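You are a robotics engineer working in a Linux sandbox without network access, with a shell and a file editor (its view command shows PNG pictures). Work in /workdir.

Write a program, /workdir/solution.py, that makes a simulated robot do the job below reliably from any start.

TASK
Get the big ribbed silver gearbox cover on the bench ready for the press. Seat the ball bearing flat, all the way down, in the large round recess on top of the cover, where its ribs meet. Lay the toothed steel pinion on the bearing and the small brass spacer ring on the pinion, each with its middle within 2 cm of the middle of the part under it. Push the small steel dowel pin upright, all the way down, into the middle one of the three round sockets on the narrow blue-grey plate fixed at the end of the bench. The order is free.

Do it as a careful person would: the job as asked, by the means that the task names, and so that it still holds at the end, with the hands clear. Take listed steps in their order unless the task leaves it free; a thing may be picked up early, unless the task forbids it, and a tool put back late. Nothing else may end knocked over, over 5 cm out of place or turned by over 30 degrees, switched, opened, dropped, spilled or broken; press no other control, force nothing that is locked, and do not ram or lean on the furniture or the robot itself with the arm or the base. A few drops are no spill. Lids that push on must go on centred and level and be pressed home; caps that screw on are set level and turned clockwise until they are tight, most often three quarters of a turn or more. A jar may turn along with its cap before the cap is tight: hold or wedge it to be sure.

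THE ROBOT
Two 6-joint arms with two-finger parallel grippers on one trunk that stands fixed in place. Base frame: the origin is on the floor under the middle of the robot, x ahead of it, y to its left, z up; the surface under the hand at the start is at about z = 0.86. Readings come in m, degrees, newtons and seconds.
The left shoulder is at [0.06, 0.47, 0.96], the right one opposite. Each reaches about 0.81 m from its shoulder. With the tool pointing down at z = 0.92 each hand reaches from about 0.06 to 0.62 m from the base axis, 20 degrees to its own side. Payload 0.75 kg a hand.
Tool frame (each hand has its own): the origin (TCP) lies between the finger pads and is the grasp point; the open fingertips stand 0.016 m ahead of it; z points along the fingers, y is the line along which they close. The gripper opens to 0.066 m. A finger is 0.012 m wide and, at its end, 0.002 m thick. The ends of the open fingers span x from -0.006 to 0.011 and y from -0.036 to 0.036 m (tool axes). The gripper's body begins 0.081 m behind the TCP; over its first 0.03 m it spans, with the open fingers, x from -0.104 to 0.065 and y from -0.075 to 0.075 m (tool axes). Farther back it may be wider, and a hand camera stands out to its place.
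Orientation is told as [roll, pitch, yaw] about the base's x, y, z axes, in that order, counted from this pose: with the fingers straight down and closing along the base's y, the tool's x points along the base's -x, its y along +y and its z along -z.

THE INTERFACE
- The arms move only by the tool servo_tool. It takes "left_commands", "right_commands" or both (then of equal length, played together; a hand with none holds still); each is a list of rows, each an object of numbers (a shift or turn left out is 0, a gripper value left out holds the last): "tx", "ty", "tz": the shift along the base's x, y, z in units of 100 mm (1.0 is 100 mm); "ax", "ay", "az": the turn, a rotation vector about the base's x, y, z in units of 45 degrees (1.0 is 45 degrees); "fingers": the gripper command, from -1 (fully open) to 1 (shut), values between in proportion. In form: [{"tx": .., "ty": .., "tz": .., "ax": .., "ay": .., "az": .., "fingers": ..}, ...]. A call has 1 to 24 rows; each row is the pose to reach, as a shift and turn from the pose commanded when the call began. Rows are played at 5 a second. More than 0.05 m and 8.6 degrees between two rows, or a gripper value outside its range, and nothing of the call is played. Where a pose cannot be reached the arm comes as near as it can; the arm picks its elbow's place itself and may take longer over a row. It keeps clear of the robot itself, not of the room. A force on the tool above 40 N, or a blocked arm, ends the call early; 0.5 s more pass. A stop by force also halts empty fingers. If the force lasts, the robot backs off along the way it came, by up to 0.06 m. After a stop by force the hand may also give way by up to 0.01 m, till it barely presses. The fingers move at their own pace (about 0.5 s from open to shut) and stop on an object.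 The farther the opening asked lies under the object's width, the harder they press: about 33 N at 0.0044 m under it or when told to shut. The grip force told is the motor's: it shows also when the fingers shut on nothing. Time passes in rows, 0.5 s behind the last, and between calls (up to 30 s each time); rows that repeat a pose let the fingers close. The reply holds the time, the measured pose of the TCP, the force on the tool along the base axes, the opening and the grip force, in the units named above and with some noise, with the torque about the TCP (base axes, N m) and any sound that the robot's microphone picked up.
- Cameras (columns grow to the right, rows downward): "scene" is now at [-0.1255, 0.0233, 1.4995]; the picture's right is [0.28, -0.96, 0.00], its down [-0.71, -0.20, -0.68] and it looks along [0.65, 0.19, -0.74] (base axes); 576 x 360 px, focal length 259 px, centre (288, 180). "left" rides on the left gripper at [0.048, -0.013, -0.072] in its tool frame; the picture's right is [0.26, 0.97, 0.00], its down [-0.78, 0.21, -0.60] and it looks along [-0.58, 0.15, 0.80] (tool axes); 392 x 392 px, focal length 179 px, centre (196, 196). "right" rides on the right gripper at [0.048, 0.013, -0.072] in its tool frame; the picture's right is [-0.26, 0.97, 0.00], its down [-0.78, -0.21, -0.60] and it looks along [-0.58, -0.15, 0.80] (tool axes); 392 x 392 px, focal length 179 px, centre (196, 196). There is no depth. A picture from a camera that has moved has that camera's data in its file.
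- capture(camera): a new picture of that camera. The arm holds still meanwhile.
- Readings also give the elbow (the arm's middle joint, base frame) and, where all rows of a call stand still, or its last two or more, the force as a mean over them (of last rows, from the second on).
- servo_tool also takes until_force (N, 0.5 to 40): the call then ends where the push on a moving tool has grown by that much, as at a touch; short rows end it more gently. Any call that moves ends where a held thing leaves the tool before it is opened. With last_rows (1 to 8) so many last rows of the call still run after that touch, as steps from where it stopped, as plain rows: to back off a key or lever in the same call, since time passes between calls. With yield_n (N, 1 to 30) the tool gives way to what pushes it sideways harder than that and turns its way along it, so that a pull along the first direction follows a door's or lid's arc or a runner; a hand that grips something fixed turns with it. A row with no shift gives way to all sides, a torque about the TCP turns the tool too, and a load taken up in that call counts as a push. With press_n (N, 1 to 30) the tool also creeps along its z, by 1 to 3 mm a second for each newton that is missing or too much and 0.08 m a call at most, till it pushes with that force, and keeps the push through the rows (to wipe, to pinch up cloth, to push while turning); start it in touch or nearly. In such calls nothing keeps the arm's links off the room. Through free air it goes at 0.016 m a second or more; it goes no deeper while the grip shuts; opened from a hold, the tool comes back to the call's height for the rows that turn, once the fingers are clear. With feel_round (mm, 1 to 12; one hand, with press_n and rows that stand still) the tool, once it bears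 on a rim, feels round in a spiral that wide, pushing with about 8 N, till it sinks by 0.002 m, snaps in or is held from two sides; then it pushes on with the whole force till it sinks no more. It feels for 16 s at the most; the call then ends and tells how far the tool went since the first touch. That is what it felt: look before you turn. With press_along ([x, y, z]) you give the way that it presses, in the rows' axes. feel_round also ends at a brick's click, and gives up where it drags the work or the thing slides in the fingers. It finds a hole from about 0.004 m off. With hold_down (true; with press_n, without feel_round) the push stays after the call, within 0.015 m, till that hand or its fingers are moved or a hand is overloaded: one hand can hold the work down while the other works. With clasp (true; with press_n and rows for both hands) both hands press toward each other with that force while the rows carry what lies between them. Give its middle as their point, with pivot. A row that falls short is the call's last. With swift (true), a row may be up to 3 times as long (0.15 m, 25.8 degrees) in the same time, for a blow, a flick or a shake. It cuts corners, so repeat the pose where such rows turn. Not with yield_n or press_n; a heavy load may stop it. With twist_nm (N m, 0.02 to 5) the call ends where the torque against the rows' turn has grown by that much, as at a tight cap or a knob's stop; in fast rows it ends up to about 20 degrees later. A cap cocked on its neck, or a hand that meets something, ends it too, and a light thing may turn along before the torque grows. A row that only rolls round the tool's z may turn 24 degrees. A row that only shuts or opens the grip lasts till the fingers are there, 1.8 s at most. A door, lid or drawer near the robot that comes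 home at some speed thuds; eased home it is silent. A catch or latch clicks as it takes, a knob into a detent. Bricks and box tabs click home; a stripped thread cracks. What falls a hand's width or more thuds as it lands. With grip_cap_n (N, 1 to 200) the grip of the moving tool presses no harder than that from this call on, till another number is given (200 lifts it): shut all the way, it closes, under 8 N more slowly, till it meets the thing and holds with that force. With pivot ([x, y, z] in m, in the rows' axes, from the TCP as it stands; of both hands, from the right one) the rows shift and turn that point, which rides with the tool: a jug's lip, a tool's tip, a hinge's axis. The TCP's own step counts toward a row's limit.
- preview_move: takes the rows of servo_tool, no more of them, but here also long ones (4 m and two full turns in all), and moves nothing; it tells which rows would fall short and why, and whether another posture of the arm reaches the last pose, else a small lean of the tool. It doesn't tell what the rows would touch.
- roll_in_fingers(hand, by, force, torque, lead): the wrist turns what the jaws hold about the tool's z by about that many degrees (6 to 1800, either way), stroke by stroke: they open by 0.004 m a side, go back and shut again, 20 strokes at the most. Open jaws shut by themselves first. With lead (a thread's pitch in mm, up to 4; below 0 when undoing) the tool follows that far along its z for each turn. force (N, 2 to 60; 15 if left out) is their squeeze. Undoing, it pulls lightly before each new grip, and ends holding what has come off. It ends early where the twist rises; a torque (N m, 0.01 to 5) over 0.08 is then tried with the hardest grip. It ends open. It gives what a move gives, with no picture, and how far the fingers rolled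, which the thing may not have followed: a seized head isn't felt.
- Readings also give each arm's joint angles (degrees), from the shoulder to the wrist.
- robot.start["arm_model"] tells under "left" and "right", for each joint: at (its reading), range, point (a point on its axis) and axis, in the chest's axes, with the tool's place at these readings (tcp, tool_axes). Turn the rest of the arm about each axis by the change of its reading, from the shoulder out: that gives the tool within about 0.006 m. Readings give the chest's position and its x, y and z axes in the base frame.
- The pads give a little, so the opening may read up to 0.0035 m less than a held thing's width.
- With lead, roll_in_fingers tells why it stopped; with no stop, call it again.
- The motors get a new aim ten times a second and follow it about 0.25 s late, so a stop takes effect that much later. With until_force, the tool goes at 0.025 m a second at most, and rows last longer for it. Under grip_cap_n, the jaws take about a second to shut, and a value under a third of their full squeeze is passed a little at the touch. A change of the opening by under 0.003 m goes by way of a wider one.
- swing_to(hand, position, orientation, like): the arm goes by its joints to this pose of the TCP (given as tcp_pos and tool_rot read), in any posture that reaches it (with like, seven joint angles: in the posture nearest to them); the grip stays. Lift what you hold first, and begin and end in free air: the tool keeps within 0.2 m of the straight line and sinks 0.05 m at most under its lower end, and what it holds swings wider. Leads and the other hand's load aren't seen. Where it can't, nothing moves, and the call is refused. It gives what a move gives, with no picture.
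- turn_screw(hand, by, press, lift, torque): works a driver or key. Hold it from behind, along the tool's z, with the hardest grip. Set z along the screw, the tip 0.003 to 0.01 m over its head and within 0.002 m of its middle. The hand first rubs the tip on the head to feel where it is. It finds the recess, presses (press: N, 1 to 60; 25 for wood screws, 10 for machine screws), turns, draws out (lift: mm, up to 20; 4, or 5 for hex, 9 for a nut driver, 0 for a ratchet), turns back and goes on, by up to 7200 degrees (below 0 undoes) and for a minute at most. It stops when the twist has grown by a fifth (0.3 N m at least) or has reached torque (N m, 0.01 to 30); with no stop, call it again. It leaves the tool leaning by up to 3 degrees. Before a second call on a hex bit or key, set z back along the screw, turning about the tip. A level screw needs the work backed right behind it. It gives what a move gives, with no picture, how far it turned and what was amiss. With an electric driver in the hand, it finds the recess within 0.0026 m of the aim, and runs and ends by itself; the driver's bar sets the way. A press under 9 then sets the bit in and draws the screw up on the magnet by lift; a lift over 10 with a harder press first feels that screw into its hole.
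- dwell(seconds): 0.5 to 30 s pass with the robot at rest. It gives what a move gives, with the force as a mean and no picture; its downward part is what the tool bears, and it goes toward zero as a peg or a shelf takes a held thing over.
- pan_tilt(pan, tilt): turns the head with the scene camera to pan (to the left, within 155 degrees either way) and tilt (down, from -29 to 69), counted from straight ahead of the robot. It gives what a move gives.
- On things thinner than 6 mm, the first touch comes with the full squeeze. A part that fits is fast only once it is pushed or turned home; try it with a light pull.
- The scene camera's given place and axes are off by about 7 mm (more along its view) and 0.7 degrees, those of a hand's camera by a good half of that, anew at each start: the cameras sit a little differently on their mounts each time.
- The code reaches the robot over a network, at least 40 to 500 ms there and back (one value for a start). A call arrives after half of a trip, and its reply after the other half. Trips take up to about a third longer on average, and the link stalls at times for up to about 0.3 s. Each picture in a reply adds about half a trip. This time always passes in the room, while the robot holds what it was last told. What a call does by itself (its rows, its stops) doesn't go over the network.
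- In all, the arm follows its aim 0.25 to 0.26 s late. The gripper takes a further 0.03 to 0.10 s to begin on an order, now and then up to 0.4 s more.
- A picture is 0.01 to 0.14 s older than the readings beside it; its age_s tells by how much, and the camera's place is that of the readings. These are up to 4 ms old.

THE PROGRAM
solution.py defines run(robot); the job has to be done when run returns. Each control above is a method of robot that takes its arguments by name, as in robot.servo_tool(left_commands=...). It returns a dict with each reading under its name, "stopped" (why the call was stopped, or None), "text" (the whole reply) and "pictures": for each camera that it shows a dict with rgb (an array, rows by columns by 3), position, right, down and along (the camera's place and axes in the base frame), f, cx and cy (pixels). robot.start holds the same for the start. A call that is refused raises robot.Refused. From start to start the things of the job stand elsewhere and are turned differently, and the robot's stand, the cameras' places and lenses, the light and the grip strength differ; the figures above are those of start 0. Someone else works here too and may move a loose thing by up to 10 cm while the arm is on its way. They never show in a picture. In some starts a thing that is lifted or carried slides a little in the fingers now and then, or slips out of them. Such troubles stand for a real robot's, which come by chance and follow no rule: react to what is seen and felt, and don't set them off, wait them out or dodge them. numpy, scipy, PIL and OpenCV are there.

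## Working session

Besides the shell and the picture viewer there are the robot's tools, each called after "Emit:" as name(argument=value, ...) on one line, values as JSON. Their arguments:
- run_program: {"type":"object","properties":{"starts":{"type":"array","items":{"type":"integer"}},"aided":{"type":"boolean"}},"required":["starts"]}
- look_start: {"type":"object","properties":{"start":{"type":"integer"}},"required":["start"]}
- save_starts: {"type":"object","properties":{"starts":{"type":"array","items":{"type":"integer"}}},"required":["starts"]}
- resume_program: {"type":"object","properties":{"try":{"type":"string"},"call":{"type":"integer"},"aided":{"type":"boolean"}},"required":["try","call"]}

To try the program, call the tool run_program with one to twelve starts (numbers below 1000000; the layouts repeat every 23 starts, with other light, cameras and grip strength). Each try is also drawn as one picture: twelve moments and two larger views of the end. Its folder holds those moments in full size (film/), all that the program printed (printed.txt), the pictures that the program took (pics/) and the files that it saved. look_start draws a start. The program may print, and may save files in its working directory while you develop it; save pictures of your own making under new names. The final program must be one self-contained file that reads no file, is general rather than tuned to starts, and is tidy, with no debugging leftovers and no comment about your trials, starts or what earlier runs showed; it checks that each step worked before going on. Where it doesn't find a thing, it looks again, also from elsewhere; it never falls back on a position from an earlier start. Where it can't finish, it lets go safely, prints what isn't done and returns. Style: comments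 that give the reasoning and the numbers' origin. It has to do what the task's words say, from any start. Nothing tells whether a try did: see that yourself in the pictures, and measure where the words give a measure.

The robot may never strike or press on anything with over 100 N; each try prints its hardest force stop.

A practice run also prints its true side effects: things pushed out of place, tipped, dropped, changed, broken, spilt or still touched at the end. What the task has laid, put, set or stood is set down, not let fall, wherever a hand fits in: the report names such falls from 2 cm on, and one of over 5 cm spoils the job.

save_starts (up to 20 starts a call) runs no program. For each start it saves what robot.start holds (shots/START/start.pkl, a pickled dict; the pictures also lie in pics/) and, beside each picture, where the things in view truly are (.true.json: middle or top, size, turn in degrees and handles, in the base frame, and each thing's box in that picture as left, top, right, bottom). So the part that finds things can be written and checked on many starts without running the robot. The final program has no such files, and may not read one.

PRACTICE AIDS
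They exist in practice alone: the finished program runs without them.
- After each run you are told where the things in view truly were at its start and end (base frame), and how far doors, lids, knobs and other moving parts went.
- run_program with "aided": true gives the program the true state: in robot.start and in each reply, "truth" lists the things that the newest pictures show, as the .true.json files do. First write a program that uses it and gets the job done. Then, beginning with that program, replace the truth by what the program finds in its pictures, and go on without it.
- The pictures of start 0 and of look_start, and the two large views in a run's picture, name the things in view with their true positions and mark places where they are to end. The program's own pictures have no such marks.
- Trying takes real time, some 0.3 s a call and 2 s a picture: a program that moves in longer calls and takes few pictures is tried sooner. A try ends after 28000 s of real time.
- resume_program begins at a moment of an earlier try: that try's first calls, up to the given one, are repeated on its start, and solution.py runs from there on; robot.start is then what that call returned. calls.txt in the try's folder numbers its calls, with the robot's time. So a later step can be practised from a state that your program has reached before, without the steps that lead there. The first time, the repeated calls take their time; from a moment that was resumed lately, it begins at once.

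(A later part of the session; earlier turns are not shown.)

```bash
cd /workdir; ls; ls dev src; wc -l src/*
```

```text
__pycache__
dev
pics
runs
shots
solution.py
src
start0
v
dev:
an.py
ask.py
b1.py
b2.py
b3.py
b4.py
b5.py
b6.py
ba1.pkl
ba1.py
ba1l.pkl
ba2.pkl
ba2.py
ba2s.pkl
ba3.pkl
ba3.py
ba4.pkl
ba4.py
ba5.py
bc.py
be.py
be_b.pkl
be_p.pkl
be_s.pkl
bl.py
build.sh
cal.py
cmp.py
cq.py
cv.py
cy.py
dr.py
e.py
ed.py
edge.py
ek.py
ek2.py
ek3.py
endpin.sh
fing.py
fing2.py
fing3.py
fm.py
fv.py
good035.py
good036.py
hook.py
hp.py
jl.py
kin.py
lay.py
mk.pkl
mk.py
mk2.py
mont.py
ov.py
p1.py
p2.py
p3.py
ph.pkl
ph.py
pk.py
pl.pkl
pl.py
pl2.pkl
pl2.py
pl3.py
pl4.py
plot.py
pm.py
pt.py
pv.py
rc.py
rm.py
sc.py
sd.pkl
sd.py
si.pkl
si.py
si2.pkl
si2.py
si3.py
si4.py
sl.py
sp.py
sp2.pkl
sp2.py
sp3.py
src_before_flip
sv.py
sv2.py
sv3.py
t1.py
t2.py
t3.py
t4.py
t5.py
vis0.py
x0.py

src:
1_geometry.py
2_shapes.py
3_view.py
4_arm.py
5_plan.py
6_job.py
   92 src/1_geometry.py
  154 src/2_shapes.py
  205 src/3_view.py
  285 src/4_arm.py
   77 src/5_plan.py
  627 src/6_job.py
 1440 total
```

```bash
cd /workdir; cat src/6_job.py
```

```text
# --------------------------------------------------------------------- job

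RINGS = (BEARING, PINION, SPACER)
BASE = {BEARING: COVER, PINION: COVER, SPACER: COVER, PIN: PLATE}
PIN_FOOT = pose([PIN.height / 2, 0, 0], turn([0, -np.pi / 2, 0]))   # the pin's free end, z along the pin
# Where each part belongs, in the frame of its base.
PLACE = {BEARING: pose(), PINION: pose(BEARING.height * UP), SPACER: pose((BEARING.height + PINION.height) * UP),
         PIN: inverse(PIN_FOOT)}
# What passes for being in place: the fit's least share; how far off the axis, too low and too high (mm); tilt.
# Fits read up to 6 mm too deep.  A bearing wedges from 8 degrees on, its middle 5 mm too high.  Two parts
# within 1 cm of the axis are within 2 cm of each other.  The bearing's races can pass for a faint pinion.
IN_PLACE = {BEARING: (FAINT, 3.5, -6, 1.6, 7), PINION: (SURE, 10, -8, 6.5, 6), SPACER: (CLEAR, 10, -8, 6.5, 6),
            PIN: (SURE, 3, -4, 4, 5)}
HEAD_POSES = [(8, 48), (-12, 52), (28, 52), (8, 62)]                # pan, tilt; the first shows the whole bench
# Least score in the head camera: midway between what the thing and the best look-alike get.
SURVEY_SCORES = {COVER: 0.24, PLATE: 0.66, BEARING: 0.38, PINION: 0.52, SPACER: 0.55, PIN: 0.35}
# Where to aim the pin (mm along and across the hand), in steps of a little more than its play.  Its foot is
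# seen from above, so it is known least well along the hand.
AIMS = np.array([(0, 0), (0, 0), (1.3, 0), (-1.3, 0), (0, 1.3), (0, -1.3),
                 (0, 0), (2.6, 0), (-2.6, 0), (4, 0), (-4, 0)])
TRIES = 7   # for each part


class NoGrasp(Trouble):
    """The part lies where this arm cannot take it as wanted."""


def first(pair):
    return pair[0]


def spun(frame, degrees):
    return [pose(frame[:3, 3], turn(angle * DEG * UP) @ frame[:3, :3]) for angle in degrees]


class Job:
    def __init__(self, robot):
        self.robot = robot
        self.left, self.right = self.arms = Arm(robot, "left"), Arm(robot, "right")
        self.at = {}        # where the cover, the plate and the parts still to be placed were last seen
        self.placed = {}    # parts seen in their places, with their poses on the cover or the plate
        self.askew = set()  # rings last seen lying on something else than the bench, but not in their places
        self.stamped = []   # for each close look at the spacer, whether it showed the size stamped on its top
        self.mistaken = []  # (shape, place): the head camera saw it there, but a close look did not

    def things(self, *but):
        placed = {shape: self.at[BASE[shape]] @ frame for shape, frame in self.placed.items()}
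        return {shape: frame for shape, frame in {**self.at, **placed}.items() if shape not in but}

    def place_of(self, shape):
        if shape not in self.at:
            raise Trouble(f"the {shape.name} is nowhere to be seen")
        return self.at[shape][:3, 3]

    def face_down(self):
        """Whether a fall has turned the spacer over.  If it will not be turned back, it is used as it lies."""
        return any(self.stamped) and not self.stamped[-1] and self.stamped.count(False) < 5

    # Seeing from the head.

    def survey(self):
        """Find everything roughly with the head camera, the arms out of its way."""
        for arm in self.arms:
            self.park(arm)
        wanted = [shape for shape in SURVEY_SCORES if shape not in self.placed and shape not in self.askew]
        for pan, tilt in HEAD_POSES:
            self.robot.pan_tilt(pan=pan, tilt=tilt)
            picture = self.robot.capture(camera="scene")["pictures"]["scene"]
            view = View(picture, camera_pose(picture))
            for shape in SURVEY_SCORES:
                if shape in wanted:
                    # A place where a close look has found nothing counts for less; the two looks differ by up to 6 cm.
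                    places = np.reshape([place for other, place in self.mistaken if other is shape], (-1, 2))
                    score, frame = max(((score * 0.75 ** (np.hypot(*(places - frame[:2, 3]).T) < 0.06).sum(), frame)
                                        for score, frame in self.sightings(view, shape)), key=first)
                    if score > SURVEY_SCORES[shape]:
                        self.at[shape] = frame
                        wanted.remove(shape)
                if shape in self.at and shape not in wanted:    # its ribs and rims would pass for smaller things
                    view.hide(shape.bulk(self.at[shape]))
            if not wanted:
                return

    def sightings(self, view, shape):
        """Candidates for a thing anywhere within the arms' reach, with their scores."""
        def search(model, frames, shifts, count):
            return view.search(model, frames, shifts, count, apart=0.02, blur=0.6, samples=60 if count > 1 else 150)

        middle, bench = pose([0.45, 0.15, shape.level]), lattice((0.3, 0.5), 2 * MM)
        if shape in RINGS:
            return search(shape, [middle], bench, 8)
        if shape is PIN:    # it comes lying on the right and stays in that arm's half
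            return view.dashes(np.array([0.45, 0, shape.level]), (0.3, 0.35), 8)
        keys = [frame for _, frame in search(RECESS if shape is COVER else SOCKET, [middle], bench, 8)]
        found = [search(shape, spun(key, range(0, 360, 2)), lattice(4.1 * MM, 2 * MM), 1)[0] for key in keys]
        if shape in self.at:    # the recess may be covered by now
            found += search(shape, spun(self.at[shape], range(-6, 7, 2)), lattice(0.13, 2 * MM), 1)
        return found

    # Seeing from the hands.

    def measure_load(self, arm, view):
        """Fit what the fingers hold: it may have drooped or slid."""
        # The pads keep the pin in their middle plane; a ring held by its wall can also droop out of it.
        free = np.array([1, 0.1, 1, 0.1, 1, 0.1] if arm.load is PIN else [1.5] * 6)
        slop = free * np.repeat([2 * MM, 3 * DEG], 3)
        axes = np.kron(np.eye(2), arm.tool[:3, :3])
        shifts = lattice(4 * slop[:2], 1.5 * MM, np.arange(-9, 13, 1.5) * MM) @ axes[:3, :3].T
        fit = view.best_fit(arm.load, arm.tool @ arm.taken, axes @ np.diag(slop ** 2) @ axes.T, shifts,
                            np.outer([0, -10, 10], axes[:3, 1]) * DEG)
        if fit.share < FAINT:
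            raise Trouble(f"the {arm.load.name} is no longer held as it was")
        arm.held = inverse(arm.tool) @ fit.pose

    def look(self, arm):
        """A picture from the hand, with what it holds left out."""
        view = arm.look()
        if arm.load in RINGS:
            self.measure_load(arm, view)
        if arm.load:
            view.hide(arm.load.hull(arm.tool @ arm.held))
        return view

    def locate(self, arm, shape, half, view=None):
        """Fit a thing within half of where it was last seen; False if it is not there."""
        view = view or self.look(arm)
        for other, frame in self.things(shape).items():
            if other in self.placed:
                view.hide(other.hull(frame))
        guess, prior = self.at[shape], spread(0.05, 2 * MM, 0.2 * DEG, 10 * DEG)
        rises, turns = [0], [np.zeros(3)]
        flat = shape is not PIN and shape not in self.askew
        if flat:    # it is sought as high and as aslant as the doubt about the arm's pose allows
            guess = pose([*guess[:2, 3], shape.level], levelling(guess[:3, 2]) @ guess[:3, :3])
            prior[2:5, 2:5] = arm.doubt_at(guess[:3, 3])[2:5, 2:5]
            rises = ladder(2 * np.sqrt(prior[2, 2]), 3 * MM)
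            if shape not in RINGS and half > 0.02:
                slants = [ladder(1.5 * np.sqrt(prior[k, k]), 4 * DEG) for k in (3, 4)]
                turns = list(itertools.product(*slants, ladder(7 * DEG, 3 * DEG)))
        elif shape is PIN:  # too slim to show its distance well, so it is taken to be about as high as it was
            turns = np.outer(ladder(41 if half > 0.02 else 6, 5), UP) * DEG
        else:
            prior, rises = spread(8 * MM, 3 * MM, 3 * DEG, DEG), ladder(7 * MM, 3 * MM)
        fit = view.best_fit(shape, guess, prior, lattice(half, (1.5 if len(turns) < 14 else 3) * MM, rises), turns)
        if shape not in BASE:   # its round middle fits however it is turned, and the wrist can read 10 degrees wrong
            turns = np.outer(ladder(24, 2), UP) * DEG
            fit = view.best_fit(shape, guess, prior, lattice(3.1 * MM, 1.5 * MM), turns, fit.pose)
        if fit.share < (SURE if shape not in BASE else CLEAR if half > 0.015 else FAINT):
            return False
        if flat:
            arm.learn(view, fit, shape.level)
        self.at[shape] = fit.pose
        return True

    def relocate(self, arm, shape, half=0.012, view=None):
        view = view or self.look(arm)
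        if not (self.locate(arm, shape, half, view) or shape not in BASE and self.locate(arm, shape, 0.03, view)):
            raise Trouble(f"the {shape.name} is not where it was")

    def anchor(self, arm):
        """Look at the cover (left arm) or the plate (right arm), and shift the rough map to agree with it."""
        base, other = (COVER, self.right) if arm is self.left else (PLATE, self.left)
        self.park(other)
        before = self.place_of(base)
        heading = arm.heading(before)
        if base is COVER:
            views = [(0.04, 0.11, facing(heading, 10 * DEG))]
        else:   # the plate is small, so it takes two ways of holding the wrist to tell its joints' offsets apart
            views = [(0.02, 0.13, facing(heading - 15 * DEG, 50 * DEG, np.pi)),
                     (0.06, 0.11, facing(heading, 20 * DEG))]
        for back, height, rotation in views:
            tip = self.place_of(base) + turn(heading * UP) @ [-back, 0, height]
            self.travel(arm, arm.leaning(tool_at(tip, rotation)))
            if not self.locate(arm, base, 0.045):
                self.mistaken.append((base, before[:2]))
                arm.doubt = 2 * FIRST_DOUBT     # or the readings are worse than was thought
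                raise Trouble(f"the {base.name} is not where the head camera showed it")
        shift = pose((self.place_of(base) - before) * [1, 1, 0])
        for shape in self.at.keys() - {base}:
            self.at[shape] = shift @ self.at[shape]

    def find(self, arm, shape):
        """Look at a part from 8 cm above, and at whatever is near enough to be in the fingers' way."""
        for again in (False, True):
            if again:
                self.look_round(arm, shape)
            place = self.place_of(shape)
            if np.linalg.norm(place - arm.shoulder) > 0.71:     # the reach with the fingers at 35 degrees
                raise NoGrasp(f"the {arm.side} arm does not reach the {shape.name}")
            # The shine on steel can hide an edge, so after each miss the look comes from another side.
            misses = sum(other is shape for other, _ in self.mistaken)
            aside = turn(misses * 135 * DEG * UP)[0] * 0.025 * (misses > 0)
            tips = place + aside + np.outer(np.arange(0.08, 0.2, 0.01), UP)
            tip = tips[np.argmax(room(tips, self.things(shape)) > 0.05)]
            self.travel(arm, arm.leaning(tool_at(tip, facing(arm.heading(place), 18 * DEG))))
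            view = self.look(arm)
            for other in self.at.keys() - {shape}:
                if room(place[None], {other: self.at[other]})[0] < shape.radius + 0.04:
                    self.locate(arm, other, 0.02, view)
            if self.locate(arm, shape, 0.035, view) or shape in RINGS and self.locate_askew(shape, view):
                if shape is SPACER:     # the stamp is darker by 11 % or more, the blank face even within 2 %
                    self.stamped.append(view.stamp(self.at[shape]) > 0.05)
                return
            self.mistaken.append((shape, place[:2]))
            self.askew.discard(shape)
        raise Trouble(f"the {shape.name} is not where it was last seen")

    def look_round(self, arm, shape):
        """Search the bench round a part's last place, from higher up and from two sides."""
        place, found = self.place_of(shape), []
        heading = arm.heading(place)
        for side in (1, -1):
            tip = [*(place + turn(heading * UP) @ [-0.06, 0.06 * side, 0])[:2], BENCH + 0.17]
            self.travel(arm, arm.leaning(tool_at(tip, facing(heading, -10 * DEG))))
            view = arm.look()
            for other, frame in self.things(shape).items():
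                view.hide(other.bulk(frame))
            found += self.sightings(view, shape)
        score, frame = max(found, key=first)
        if score < SURVEY_SCORES[shape]:
            raise Trouble(f"the {shape.name} is not seen from the {arm.side} hand")
        self.at[shape] = frame

    def locate_askew(self, shape, view):
        """Look for a ring that may have come to lie on or against another thing."""
        guess = pose([*self.place_of(shape)[:2], BENCH])
        shifts = lattice(0.06, 2 * MM, np.arange(0, 0.1, 0.005))
        # Tilted by 24 degrees at most, it has the middle of its underside within 0.4 radii of what it lies on.
        middles = carry(guess, shifts)
        shifts = shifts[(room(middles, self.things(shape)) < 0.4 * shape.radius) | (shifts[:, 2] < 0.4 * shape.radius)]
        fit = view.best_fit(shape, guess, spread(0.05, 0.05, 20 * DEG, DEG), shifts, tilts(12, 24))
        if fit.share < SURE:
            return False
        self.at[shape] = fit.pose
        self.askew.add(shape)
        return True

    def inspect(self, arm, shape):
        """Measure a part that has been let go against its base, and note whether it is in its place.

        Returns whether it was seen there at all.
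        """
        base, view = BASE[shape], arm.look()
        if shape is PIN:
            model, place, half, turns = PIN_TOP, pose(PIN.height * UP), 0.015, tilts()
            prior = spread(1.5 * MM, 3 * MM, DEG, DEG)
        else:   # from afar a tilt hardly shows, so a ring that has been seen lying flat is taken to be flat still
            model, place, half, turns = shape, PLACE[shape], 0.03, tilts() if shape in self.placed else tilts(9)
            prior = spread(8 * MM, 5 * MM, (0.5 if shape in self.placed else 5) * DEG, DEG)
        shifts = lattice(half, 1.5 * MM, np.arange(-6, 10, 3) * MM)
        fit = view.best_fit(model, self.at[base] @ place, prior, shifts, turns)
        seen = inverse(arm.tool) @ fit.pose
        view.hide(shape.hull(fit.pose if fit.share > SURE and shape is not PIN else self.at[base] @ PLACE[shape]))
        self.relocate(arm, base, view=view)
        self.at[shape] = self.things()[shape]
        self.placed.pop(shape, None)
        miss = inverse(self.at[base] @ place) @ arm.tool @ seen
        share, across, low, high, tilt = IN_PLACE[shape]
        if (fit.share > share and np.hypot(*miss[:2, 3]) < across * MM and low < miss[2, 3] / MM < high
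                and slant(miss) < tilt * DEG):
            self.placed[shape] = PLACE[shape] if shape in (PIN, BEARING) else place @ miss
< truncated lines 262-329 >
...lf.choose(arm, shape, list(grasps))

        def over(height):
            return raised(self.at[shape] @ grasp.tool, height)

        arm.grip(grasp.opening, 3)
        self.travel(arm, over(grasp.depth + 0.016))
        self.relocate(arm, shape, 0.025 if turning else 0.012)    # a turned wrist reads wrong in other ways
        arm.trim(over(grasp.depth + 0.007), across=MM, height=2 * MM, tilt=2 * DEG)
        if shape is PIN:
            # The tips feel for the bench.  That tells the pin's height, and only then does the slanting
            # view tell how far along it they are: 2 mm for each mm of height.
            for again in (False, True):
                if again:
                    arm.move(over(0.005), speed=0.03)
                    arm.trim(over(0.005), across=MM, height=2 * MM, tilt=2 * DEG)
                arm.sink(arm.tool[2, 3] - over(-0.007)[2, 3])
                arm.ease()
                self.at[PIN] = raised(self.at[PIN], arm.tool[2, 3] - over(0)[2, 3])
                self.locate(arm, PIN, 0.012)    # faint in the hand's shadow; if it is missed, the grip will tell
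                if np.hypot(*gap(over(0), arm.tool)[:2]) < 3.5 * MM:
                    break
        else:
            arm.move(over(2 * MM), speed=0.03)
            self.relocate(arm, shape, 0.005)
            arm.trim(over(0), across=1.5 * MM, tilt=2 * DEG)
        arm.grip(0, 8)
        if abs(arm.opening - grasp.width) > 4 * MM:
            arm.grip(grasp.opening)
            raise Trouble(f"the fingers did not close on the {shape.name} as they should")
        held = inverse(arm.tool) @ self.at[shape]
        if shape is PIN:    # the pads have centred it and squared it up; let its x point away from the hand
            axis = held[:3, 0] * ([1, 0, 1] if grasp.width < 0.03 else [0, 1, 0]) * (1 if held[2, 0] > 0 else -1)
            axis /= np.linalg.norm(axis)
            held = pose(held[:3, 3] * [1, 0, 1], np.c_[axis, np.cross(held[:3, 2], axis), held[:3, 2]])
        arm.load, arm.taken, arm.held = shape, held, held
        self.askew.discard(shape)
        arm.move(arm.leaning(raised(arm.tool, 0.035)), speed=0.06)
        self.look(arm)

    def take(self, arm, shape):
        """Pick a part.  If it lies badly, whichever arm gets at it first lays it down in the open."""
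        try:
            return self.pick(arm, shape)
        except NoGrasp as trouble:
            print(trouble)
        for helper in sorted(self.arms, key=lambda other: other is not arm):
            try:
                self.anchor(helper)
                self.pick(helper, shape, spare=True)
                self.set_aside(helper)
                break
            except NoGrasp as trouble:
                print(trouble)
        self.anchor(arm)
        self.pick(arm, shape)

    def free_spot(self, shape):
        """A place for a part on free bench in front of the cover, where both arms reach."""
        spots = lattice(0.25, 0.01) + [self.place_of(COVER)[0] - 0.25, 0.1, BENCH]
        # The bench's edges are not looked for, but the parts come lying in a belt of 12 cm in front of the cover.
        spots = spots[room(spots, {COVER: self.at[COVER]}) < 0.12]
        cost = np.abs(spots[:, 1]) + 10 * np.maximum(0.07 - room(spots, self.things(shape)), 0)
        return np.r_[spots[cost.argmin(), :2], shape.level]

    def set_aside(self, arm):
        """Lay the load on free bench."""
        shape = arm.load
        place = self.free_spot(shape) + 0.015 * UP
        # The right arm takes the pin best if it lies 40 degrees off the line from its shoulder.
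        bearings = [-40, 140, 40, -140] if shape is PIN else range(0, 360, 15)
        frames = spun(pose(place, turn(self.right.heading(place) * UP)), bearings)
        goals = [frame @ inverse(arm.held) for frame in frames]
        goals = [goal for goal in goals if arm.posture(goal, 2 * DEG) is not None]
        if not goals:
            raise Trouble(f"the {arm.side} arm reaches no free spot for the {shape.name}")
        self.travel(arm, min(goals, key=lambda goal: np.abs(arm.posture(goal)[[3, 5]]).sum()), speed=0.12)
        arm.sink((arm.tool @ arm.held)[2, 3] - shape.level + 0.01)
        self.release(arm)
        self.at[shape] = raised(self.at[shape], shape.level - self.place_of(shape)[2])

    def turn_over(self, arm):
        """Stand the spacer on its edge on free bench, and tip it on over towards the robot with the shut fingers."""
        spot = self.free_spot(SPACER)
        middle = carry(arm.held, SPACER.height / 2 * UP)
        for swing in (20, -20, 35, -35, 55, -55):
            heading = arm.heading(spot) + swing * DEG
            rotation = facing(heading, 52 * DEG)
            goal = pose(spot + (SPACER.radius + 0.012) * UP - rotation @ middle, rotation)
            if arm.posture(goal, 3 * DEG) is not None:
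                break
        self.travel(arm, goal, speed=0.12)
        arm.sink(carry(arm.tool, middle)[2] - BENCH - SPACER.radius + 0.008)
        foot = np.r_[carry(arm.tool, middle)[:2], BENCH]
        self.release(arm, -arm.tool[:3, 2])
        arm.move(arm.leaning(raised(arm.tool, 0.04)), speed=0.06)
        arm.grip(0)

        def stroke(beyond, height):
            return arm.leaning(tool_at(foot + turn(heading * UP) @ [beyond, 0, height], facing(heading, 15 * DEG)))

        # On edge it is 38 mm high, and it falls once its top has gone 12 mm.
        self.at[SPACER] = pose(foot - 0.025 * turn(heading * UP)[:, 0])
        arm.move(stroke(0.03, 0.07))
        arm.trim(stroke(0.03, 0.05), across=2 * MM, height=2 * MM, tilt=3 * DEG)
        arm.move(stroke(0.03, 0.025), stroke(-0.004, 0.025), speed=0.02)
        self.free_hand(arm)

    def release(self, arm, way=UP):
        """Open just enough to come free, and draw the hand off."""
        arm.ease()
        arm.grip(min(arm.opening + 0.012, FULL_OPENING))
        self.at[arm.load], arm.load = arm.tool @ arm.held, None
        arm.move(arm.leaning(pose(0.035 * way) @ arm.tool), speed=0.05)
        arm.grip(FULL_OPENING, 3)

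    def align(self, arm, base, goal, foot, tolerance):
        """Trim till the foot of the load is over its place.  goal() is the tool's pose for that, as last seen."""
        for attempt in range(7):
            self.relocate(arm, base)
            held = arm.held @ foot
            miss = np.hypot(*gap(goal() @ held, arm.tool @ held)[:2])
            if attempt and miss < tolerance + (attempt > 3) * MM:
                return
            arm.trim(arm.leaning(goal()), held[:3, 3], across=0.6 * tolerance, height=2 * MM, tilt=1.5 * DEG)
        raise Trouble(f"the {arm.load.name} does not come to rest over its place")

    # The steps.

    def stack(self, shape):
        arm = self.left
        self.check_stack()
        if any((other in self.placed) != (RINGS.index(other) < RINGS.index(shape)) for other in RINGS):
            return      # the stack is not as it was thought to be, so another ring is due
        self.take(arm, shape)
        if shape is SPACER and self.face_down():
            return self.turn_over(arm)      # the next look at it tells whether that has worked
        self.lower(arm, shape)
        self.release(arm)
        self.inspect(arm, shape)
        for _ in range(2):  # cocked by 9 degrees or more, the bearing hangs on the rim and has to be taken again
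            if shape is BEARING and shape in self.askew and slant(self.at[shape]) < 9 * DEG:
                self.press_home(arm)
                self.inspect(arm, shape)
        if shape not in self.placed:
            raise Trouble(f"the {shape.name} is not seen in its place")

    def lower(self, arm, shape):
        """Bring the ring in the fingers down onto the stack, or the bearing into the recess."""
        nominal = facing(arm.heading(self.place_of(COVER)), 20 * DEG)
        level = max(PLACE[shape][2, 3], COVER.height)   # of what it meets first

        def load():
            return inverse(self.at[COVER]) @ arm.tool @ arm.held

        def height():
            return load()[2, 3] - level

        def over(rise):
            return holding(arm.held, self.place_of(COVER) + (level + rise) * UP, nominal)

        self.travel(arm, arm.leaning(over(0.018)), speed=0.12)
        for _ in range(10):
            self.align(arm, COVER, lambda: over(0.004), pose(), MM if shape is BEARING else 3 * MM)
            # Every move scatters the hand by as much as the bearing's play, and a firm push on the rim
            # would swing the bearing in the fingers.  So it is rubbed in, with 0.4 N for each mm of push.
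            for push in np.array([1.5, 2.5, 3.5, 4.5]) * MM:
                if shape is BEARING and height() > -0.0015:
                    arm.rub(self.place_of(COVER), max(height(), 0) + push)
            if shape is not BEARING or height() < -0.001:
                arm.sink(height() + 0.011)
                self.relocate(arm, COVER)
                # Let go with an edge still on the rim, the bearing would tip and jam.
                highest = height() + shape.radius * np.sin(slant(load()))
                if highest < -0.0015 if shape is BEARING else height() < 0.003 and np.hypot(*load()[:2, 3]) < 0.005:
                    return
            arm.move(raised(arm.tool, 0.006 - min(height(), 0)), speed=0.03)
        raise Trouble(f"the {shape.name} does not go down into its place")

    def press_home(self, arm):
        """Push the high side of a cocked bearing down with the shut fingers."""
        frame = self.at[BEARING]
        high = frame[2, :3] * [1, 1, 0]
        spot = carry(frame, BEARING.height * UP + 0.028 * high / np.linalg.norm(high))
        rotation = facing(arm.heading(spot), 20 * DEG)
        spot -= TIP_HALF_WIDTH * rotation[:, 0] * [1, 1, 0]     # the tips' lowest corner does the pushing
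        arm.grip(0)
        arm.move(tool_at(spot + 0.008 * UP, rotation), speed=0.06)
        arm.trim(tool_at(spot + 0.005 * UP, rotation), across=1.5 * MM, height=2 * MM, tilt=3 * DEG)
        arm.sink(arm.tip[2] - self.place_of(COVER)[2] - BEARING.height + 0.008)
        arm.move(arm.leaning(raised(arm.tool, 0.04)), speed=0.05)
        arm.grip(FULL_OPENING, 3)

    def pin_top(self, arm):
        """Where the camera shows the top of the pin in the fingers, at the distance at which it was last seen."""
        view, top = arm.look(), arm.tool @ arm.held @ PIN_FOOT @ pose(PIN.height * UP)
        fit = view.best_fit(PIN_TOP, top, spread(3 * MM, 0.1 * MM, DEG, DEG), lattice(3 * MM, MM))
        return (inverse(arm.tool) @ fit.pose)[:3, 3]

    def stand_pin(self):
        arm = self.right
        self.anchor(arm)
        if np.hypot(*(self.place_of(PIN) - self.place_of(PLATE))[:2]) < 0.02:   # it may be in already
            self.inspect(arm, PIN)
            if PIN in self.placed:
                return
        self.take(arm, PIN)
        azimuth = arm.heading(self.place_of(PLATE)) - 15 * DEG  # half a turn of the wrist is just past its range
        nominal = facing(azimuth, 50 * DEG, np.pi)

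        def height():
            return (arm.tool @ arm.held @ PIN_FOOT)[2, 3] - self.place_of(PLATE)[2]

        def over(rise):
            return holding(arm.held @ PIN_FOOT, self.place_of(PLATE) + rise * UP, nominal)

        # Rubbing round on the rim would swing the pin in the fingers, so it is tried straight down, lightly.
        rim, top = PLATE.height, None
        for dither in MM * AIMS @ turn(azimuth * UP).T[:2]:
            if top is None or np.linalg.norm(self.pin_top(arm) - top) > 0.4 * MM:
                # The pin's foot cannot be told from the dark hole, so it is measured over the bare bench,
                # off the plate's near left corner.
                self.travel(arm, arm.leaning(pose([-0.1, 0.06, 0]) @ over(rim + 0.02)), speed=0.12)
                self.measure_load(arm, arm.look())
                top = self.pin_top(arm)
                self.travel(arm, arm.leaning(over(rim + 0.018)), speed=0.06)
            self.align(arm, PLATE, lambda: pose(dither) @ over(rim + 0.004), PIN_FOOT, 0.7 * MM)
            arm.sink(height() - rim + 0.010)
            if height() < rim - 0.004:
                arm.sink(height() + 0.014)
                self.relocate(arm, PLATE)
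            if height() < rim / 2:    # it has stopped so far under the rim that this must be the floor
                self.release(arm, -arm.tool[:3, 2])
                self.inspect(arm, PIN)
                if PIN not in self.placed:
                    raise Trouble("the dowel pin is not seen in its socket")
                return
            arm.move(raised(arm.tool, rim + 0.005 - height()), speed=0.03)
        raise Trouble("the dowel pin does not go into its socket")

    def free_hand(self, arm):
        """Lay down what is still held, and lift the hand clear."""
        if arm.load:
            arm.grip(0, 3)
            if arm.opening > 4 * MM:
                self.set_aside(arm)
            else:   # it has slipped out
                self.at[arm.load] = pose([*arm.tip[:2], arm.load.level])
                arm.load = None
        if arm.opening < FULL_OPENING - 4 * MM:
            arm.move(arm.leaning(raised(arm.tool, 0.035)), speed=0.05)
            arm.grip(FULL_OPENING, 3)

    def due(self, failures):
        """The next part to place; a ring that has been given up holds up those above it."""
        rings = [shape for shape in RINGS if shape not in self.placed][:1]
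        parts = [shape for shape in rings + [PIN] if shape not in self.placed and failures.count(shape) < TRIES]
        return parts[0] if parts else None

    def work(self):
        for arm in self.arms:
            arm.calibrate(self.robot.start["pictures"][arm.side])
        failures, surveyed = [], False
        for _ in range(5 * TRIES):
            shape = self.due(failures)
            try:
                if not surveyed:
                    for arm in self.arms:
                        self.free_hand(arm)
                    self.survey()
                    surveyed = True
                if shape is PIN:
                    self.stand_pin()
                elif shape:
                    self.stack(shape)
                else:   # a last look: all must still be in place
                    self.check_stack()
                    if self.due(failures) is None:
                        break
            except Trouble as trouble:
                print(trouble)
                failures.append(shape)
                surveyed = False
                if failures.count(None) > 2:
                    break
        self.finish()

    def finish(self):
        for arm in self.arms:
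            try:
                self.free_hand(arm)
                self.park(arm)
            except Trouble as trouble:
                print(trouble)
        print("not done: " + (", ".join(shape.name for shape in BASE if shape not in self.placed) or "nothing"))


def run(robot):
    Job(robot).work()
```

```bash
cd /workdir; sed -n 262,329p src/6_job.py; cat dev/p3.py; ls runs/038_start54; ls runs/038_start54/pics | head -80
```

```text
            self.askew.discard(shape)
            del self.at[shape]
        elif fit.share > SURE and shape is not PIN:
            self.at[shape] = arm.tool @ seen
            self.askew.add(shape)
        return shape in self.placed or fit.share > SURE

    def check_stack(self):
        """Look at the cover; the uppermost ring seen there vouches for those under it."""
        arm = self.left
        self.anchor(arm)
        for shape in reversed(RINGS):
            frame = self.things().get(shape)
            if frame is not None and np.hypot(*gap(frame, self.at[COVER])[:2]) < 0.06:
                if shape not in self.placed:    # it may have fallen into place, which takes a close look to tell
                    tip = carry(self.at[COVER] @ PLACE[shape], (shape.height + 0.035) * UP)
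                    self.travel(arm, arm.leaning(tool_at(tip, facing(arm.heading(tip), 20 * DEG))))
                if self.inspect(arm, shape):
                    return

    # Moving.

    def travel(self, arm, goal, speed=0.15):
        """Go up till the way is clear by 15 mm, across, and down to goal."""
        points = hand_points(arm.opening)
        if arm.load:
            points = np.vstack([points, arm.load.hull(arm.held)])
        things, ends = self.things(arm.load), (arm.tool, goal)
        for level in min(end[2, 3] for end in ends) + np.arange(0, 0.25, 0.01):
            stops = [arm.leaning(raised(end, max(level - end[2, 3], 0))) for end in ends]
            way = np.linspace(arm.posture(stops[0]), arm.posture(stops[1]), 20) + arm.offsets
            swept = np.vstack([carry(arm.forward(joints)[0], points) for joints in way])
            # Whatever else lies on the bench, such as the sponge, is at most 35 mm high.
            if swept[:, 2].min() > BENCH + 0.04 and room(swept, things).min() > 0.015:
                arm.move(*stops, speed=speed)
                if np.abs(gap(goal, stops[1])).max() > MM:
                    arm.move(goal, speed=0.08)
                return
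        raise Trouble(f"the {arm.side} arm finds no clear way")

    def park(self, arm):
        if np.linalg.norm(gap(arm.rest, arm.tool)[:3]) > 0.03:
            self.travel(arm, arm.rest)

    def choose(self, arm, shape, grasps):
        """The first grasp in reach that leaves the hand 12 mm of room, else the roomiest that does not touch."""
        best, most = None, MM
        for grasp in grasps:
            tool = self.at[shape] @ grasp.tool
            space = room(carry(tool, hand_points(grasp.opening)), self.things(shape)).min()
            if space > most and all(arm.posture(raised(tool, rise), 3 * DEG) is not None for rise in (0, 0.04)):
                best, most = grasp, space
                if space > 0.012:
                    break
        if best is None:
            raise NoGrasp(f"the {arm.side} hand cannot get at the {shape.name}")
        return best

    def pick(self, arm, shape, spare=False):
        self.find(arm, shape)
        turning = shape is SPACER and self.face_down() and not spare
        if shape is PIN:
            grasps = spare_pin_grasps() if spare else pin_grasps()
        else:
            frame = self.at[shape]
            heading = arm.heading(frame[:3, 3]) - np.arctan2(frame[1, 0], frame[0, 0])
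            grasps = turning_grasps(heading) if turning else ring_grasps(shape, heading, arm.outward, spare)
        grasp = self.choose(arm, shape, list(grasps))

# test: the spacer is believed face down at the first look, so it is turned over, seen face down, and turned back
def _work(self):
    for arm in self.arms: arm.calibrate(self.robot.start["pictures"][arm.side])
    self.survey(); arm=self.left
    self.stamped=[True]; real=View.stamp; n=[0]
    def fake(v,f):
        s=real(v,f); print('stamp %.3f'%s,tr(SPACER)); return 0 if n[0]==0 else s
    View.stamp=fake
    for k in range(6):
        try:
            self.anchor(arm)
            self.take(arm,SPACER)
            if not self.face_down():
                self.set_aside(arm); break
            self.turn_over(arm); n[0]+=1
        except Trouble as t:
            print(t); self.free_hand(arm); self.survey()
    self.finish()
Job.work=_work
calls.txt
film
film.png
log.pkl
pics
printed.txt
solution.py
trace.txt
000_left.json
000_left.png
000_right.json
000_right.png
000_scene.json
000_scene.png
007_scene.json
007_scene.png
010_left.json
010_left.png
013_left.json
013_left.png
019_left.json
019_left.png
023_left.json
023_left.png
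028_left.json
028_left.png
052_left.json
052_left.png
054_left.json
054_left.png
061_left.json
061_left.png
067_left.json
067_left.png
076_left.json
076_left.png
101_left.json
101_left.png
104_left.json
104_left.png
106_left.json
106_left.png
108_left.json
108_left.png
113_scene.json
113_scene.png
115_scene.json
115_scene.png
117_scene.json
117_scene.png
119_scene.json
119_scene.png
121_left.json
121_left.png
123_left.json
123_left.png
126_left.json
126_left.png
128_left.json
128_left.png
132_scene.json
132_scene.png
134_scene.json
134_scene.png
136_scene.json
136_scene.png
138_scene.json
138_scene.png
140_left.json
140_left.png
142_left.json
142_left.png
145_left.json
145_left.png
147_left.json
147_left.png
151_scene.json
151_scene.png
153_scene.json
153_scene.png
155_scene.json
155_scene.png
157_scene.json
157_scene.png
159_left.json
159_left.png
161_left.json
161_left.png
```

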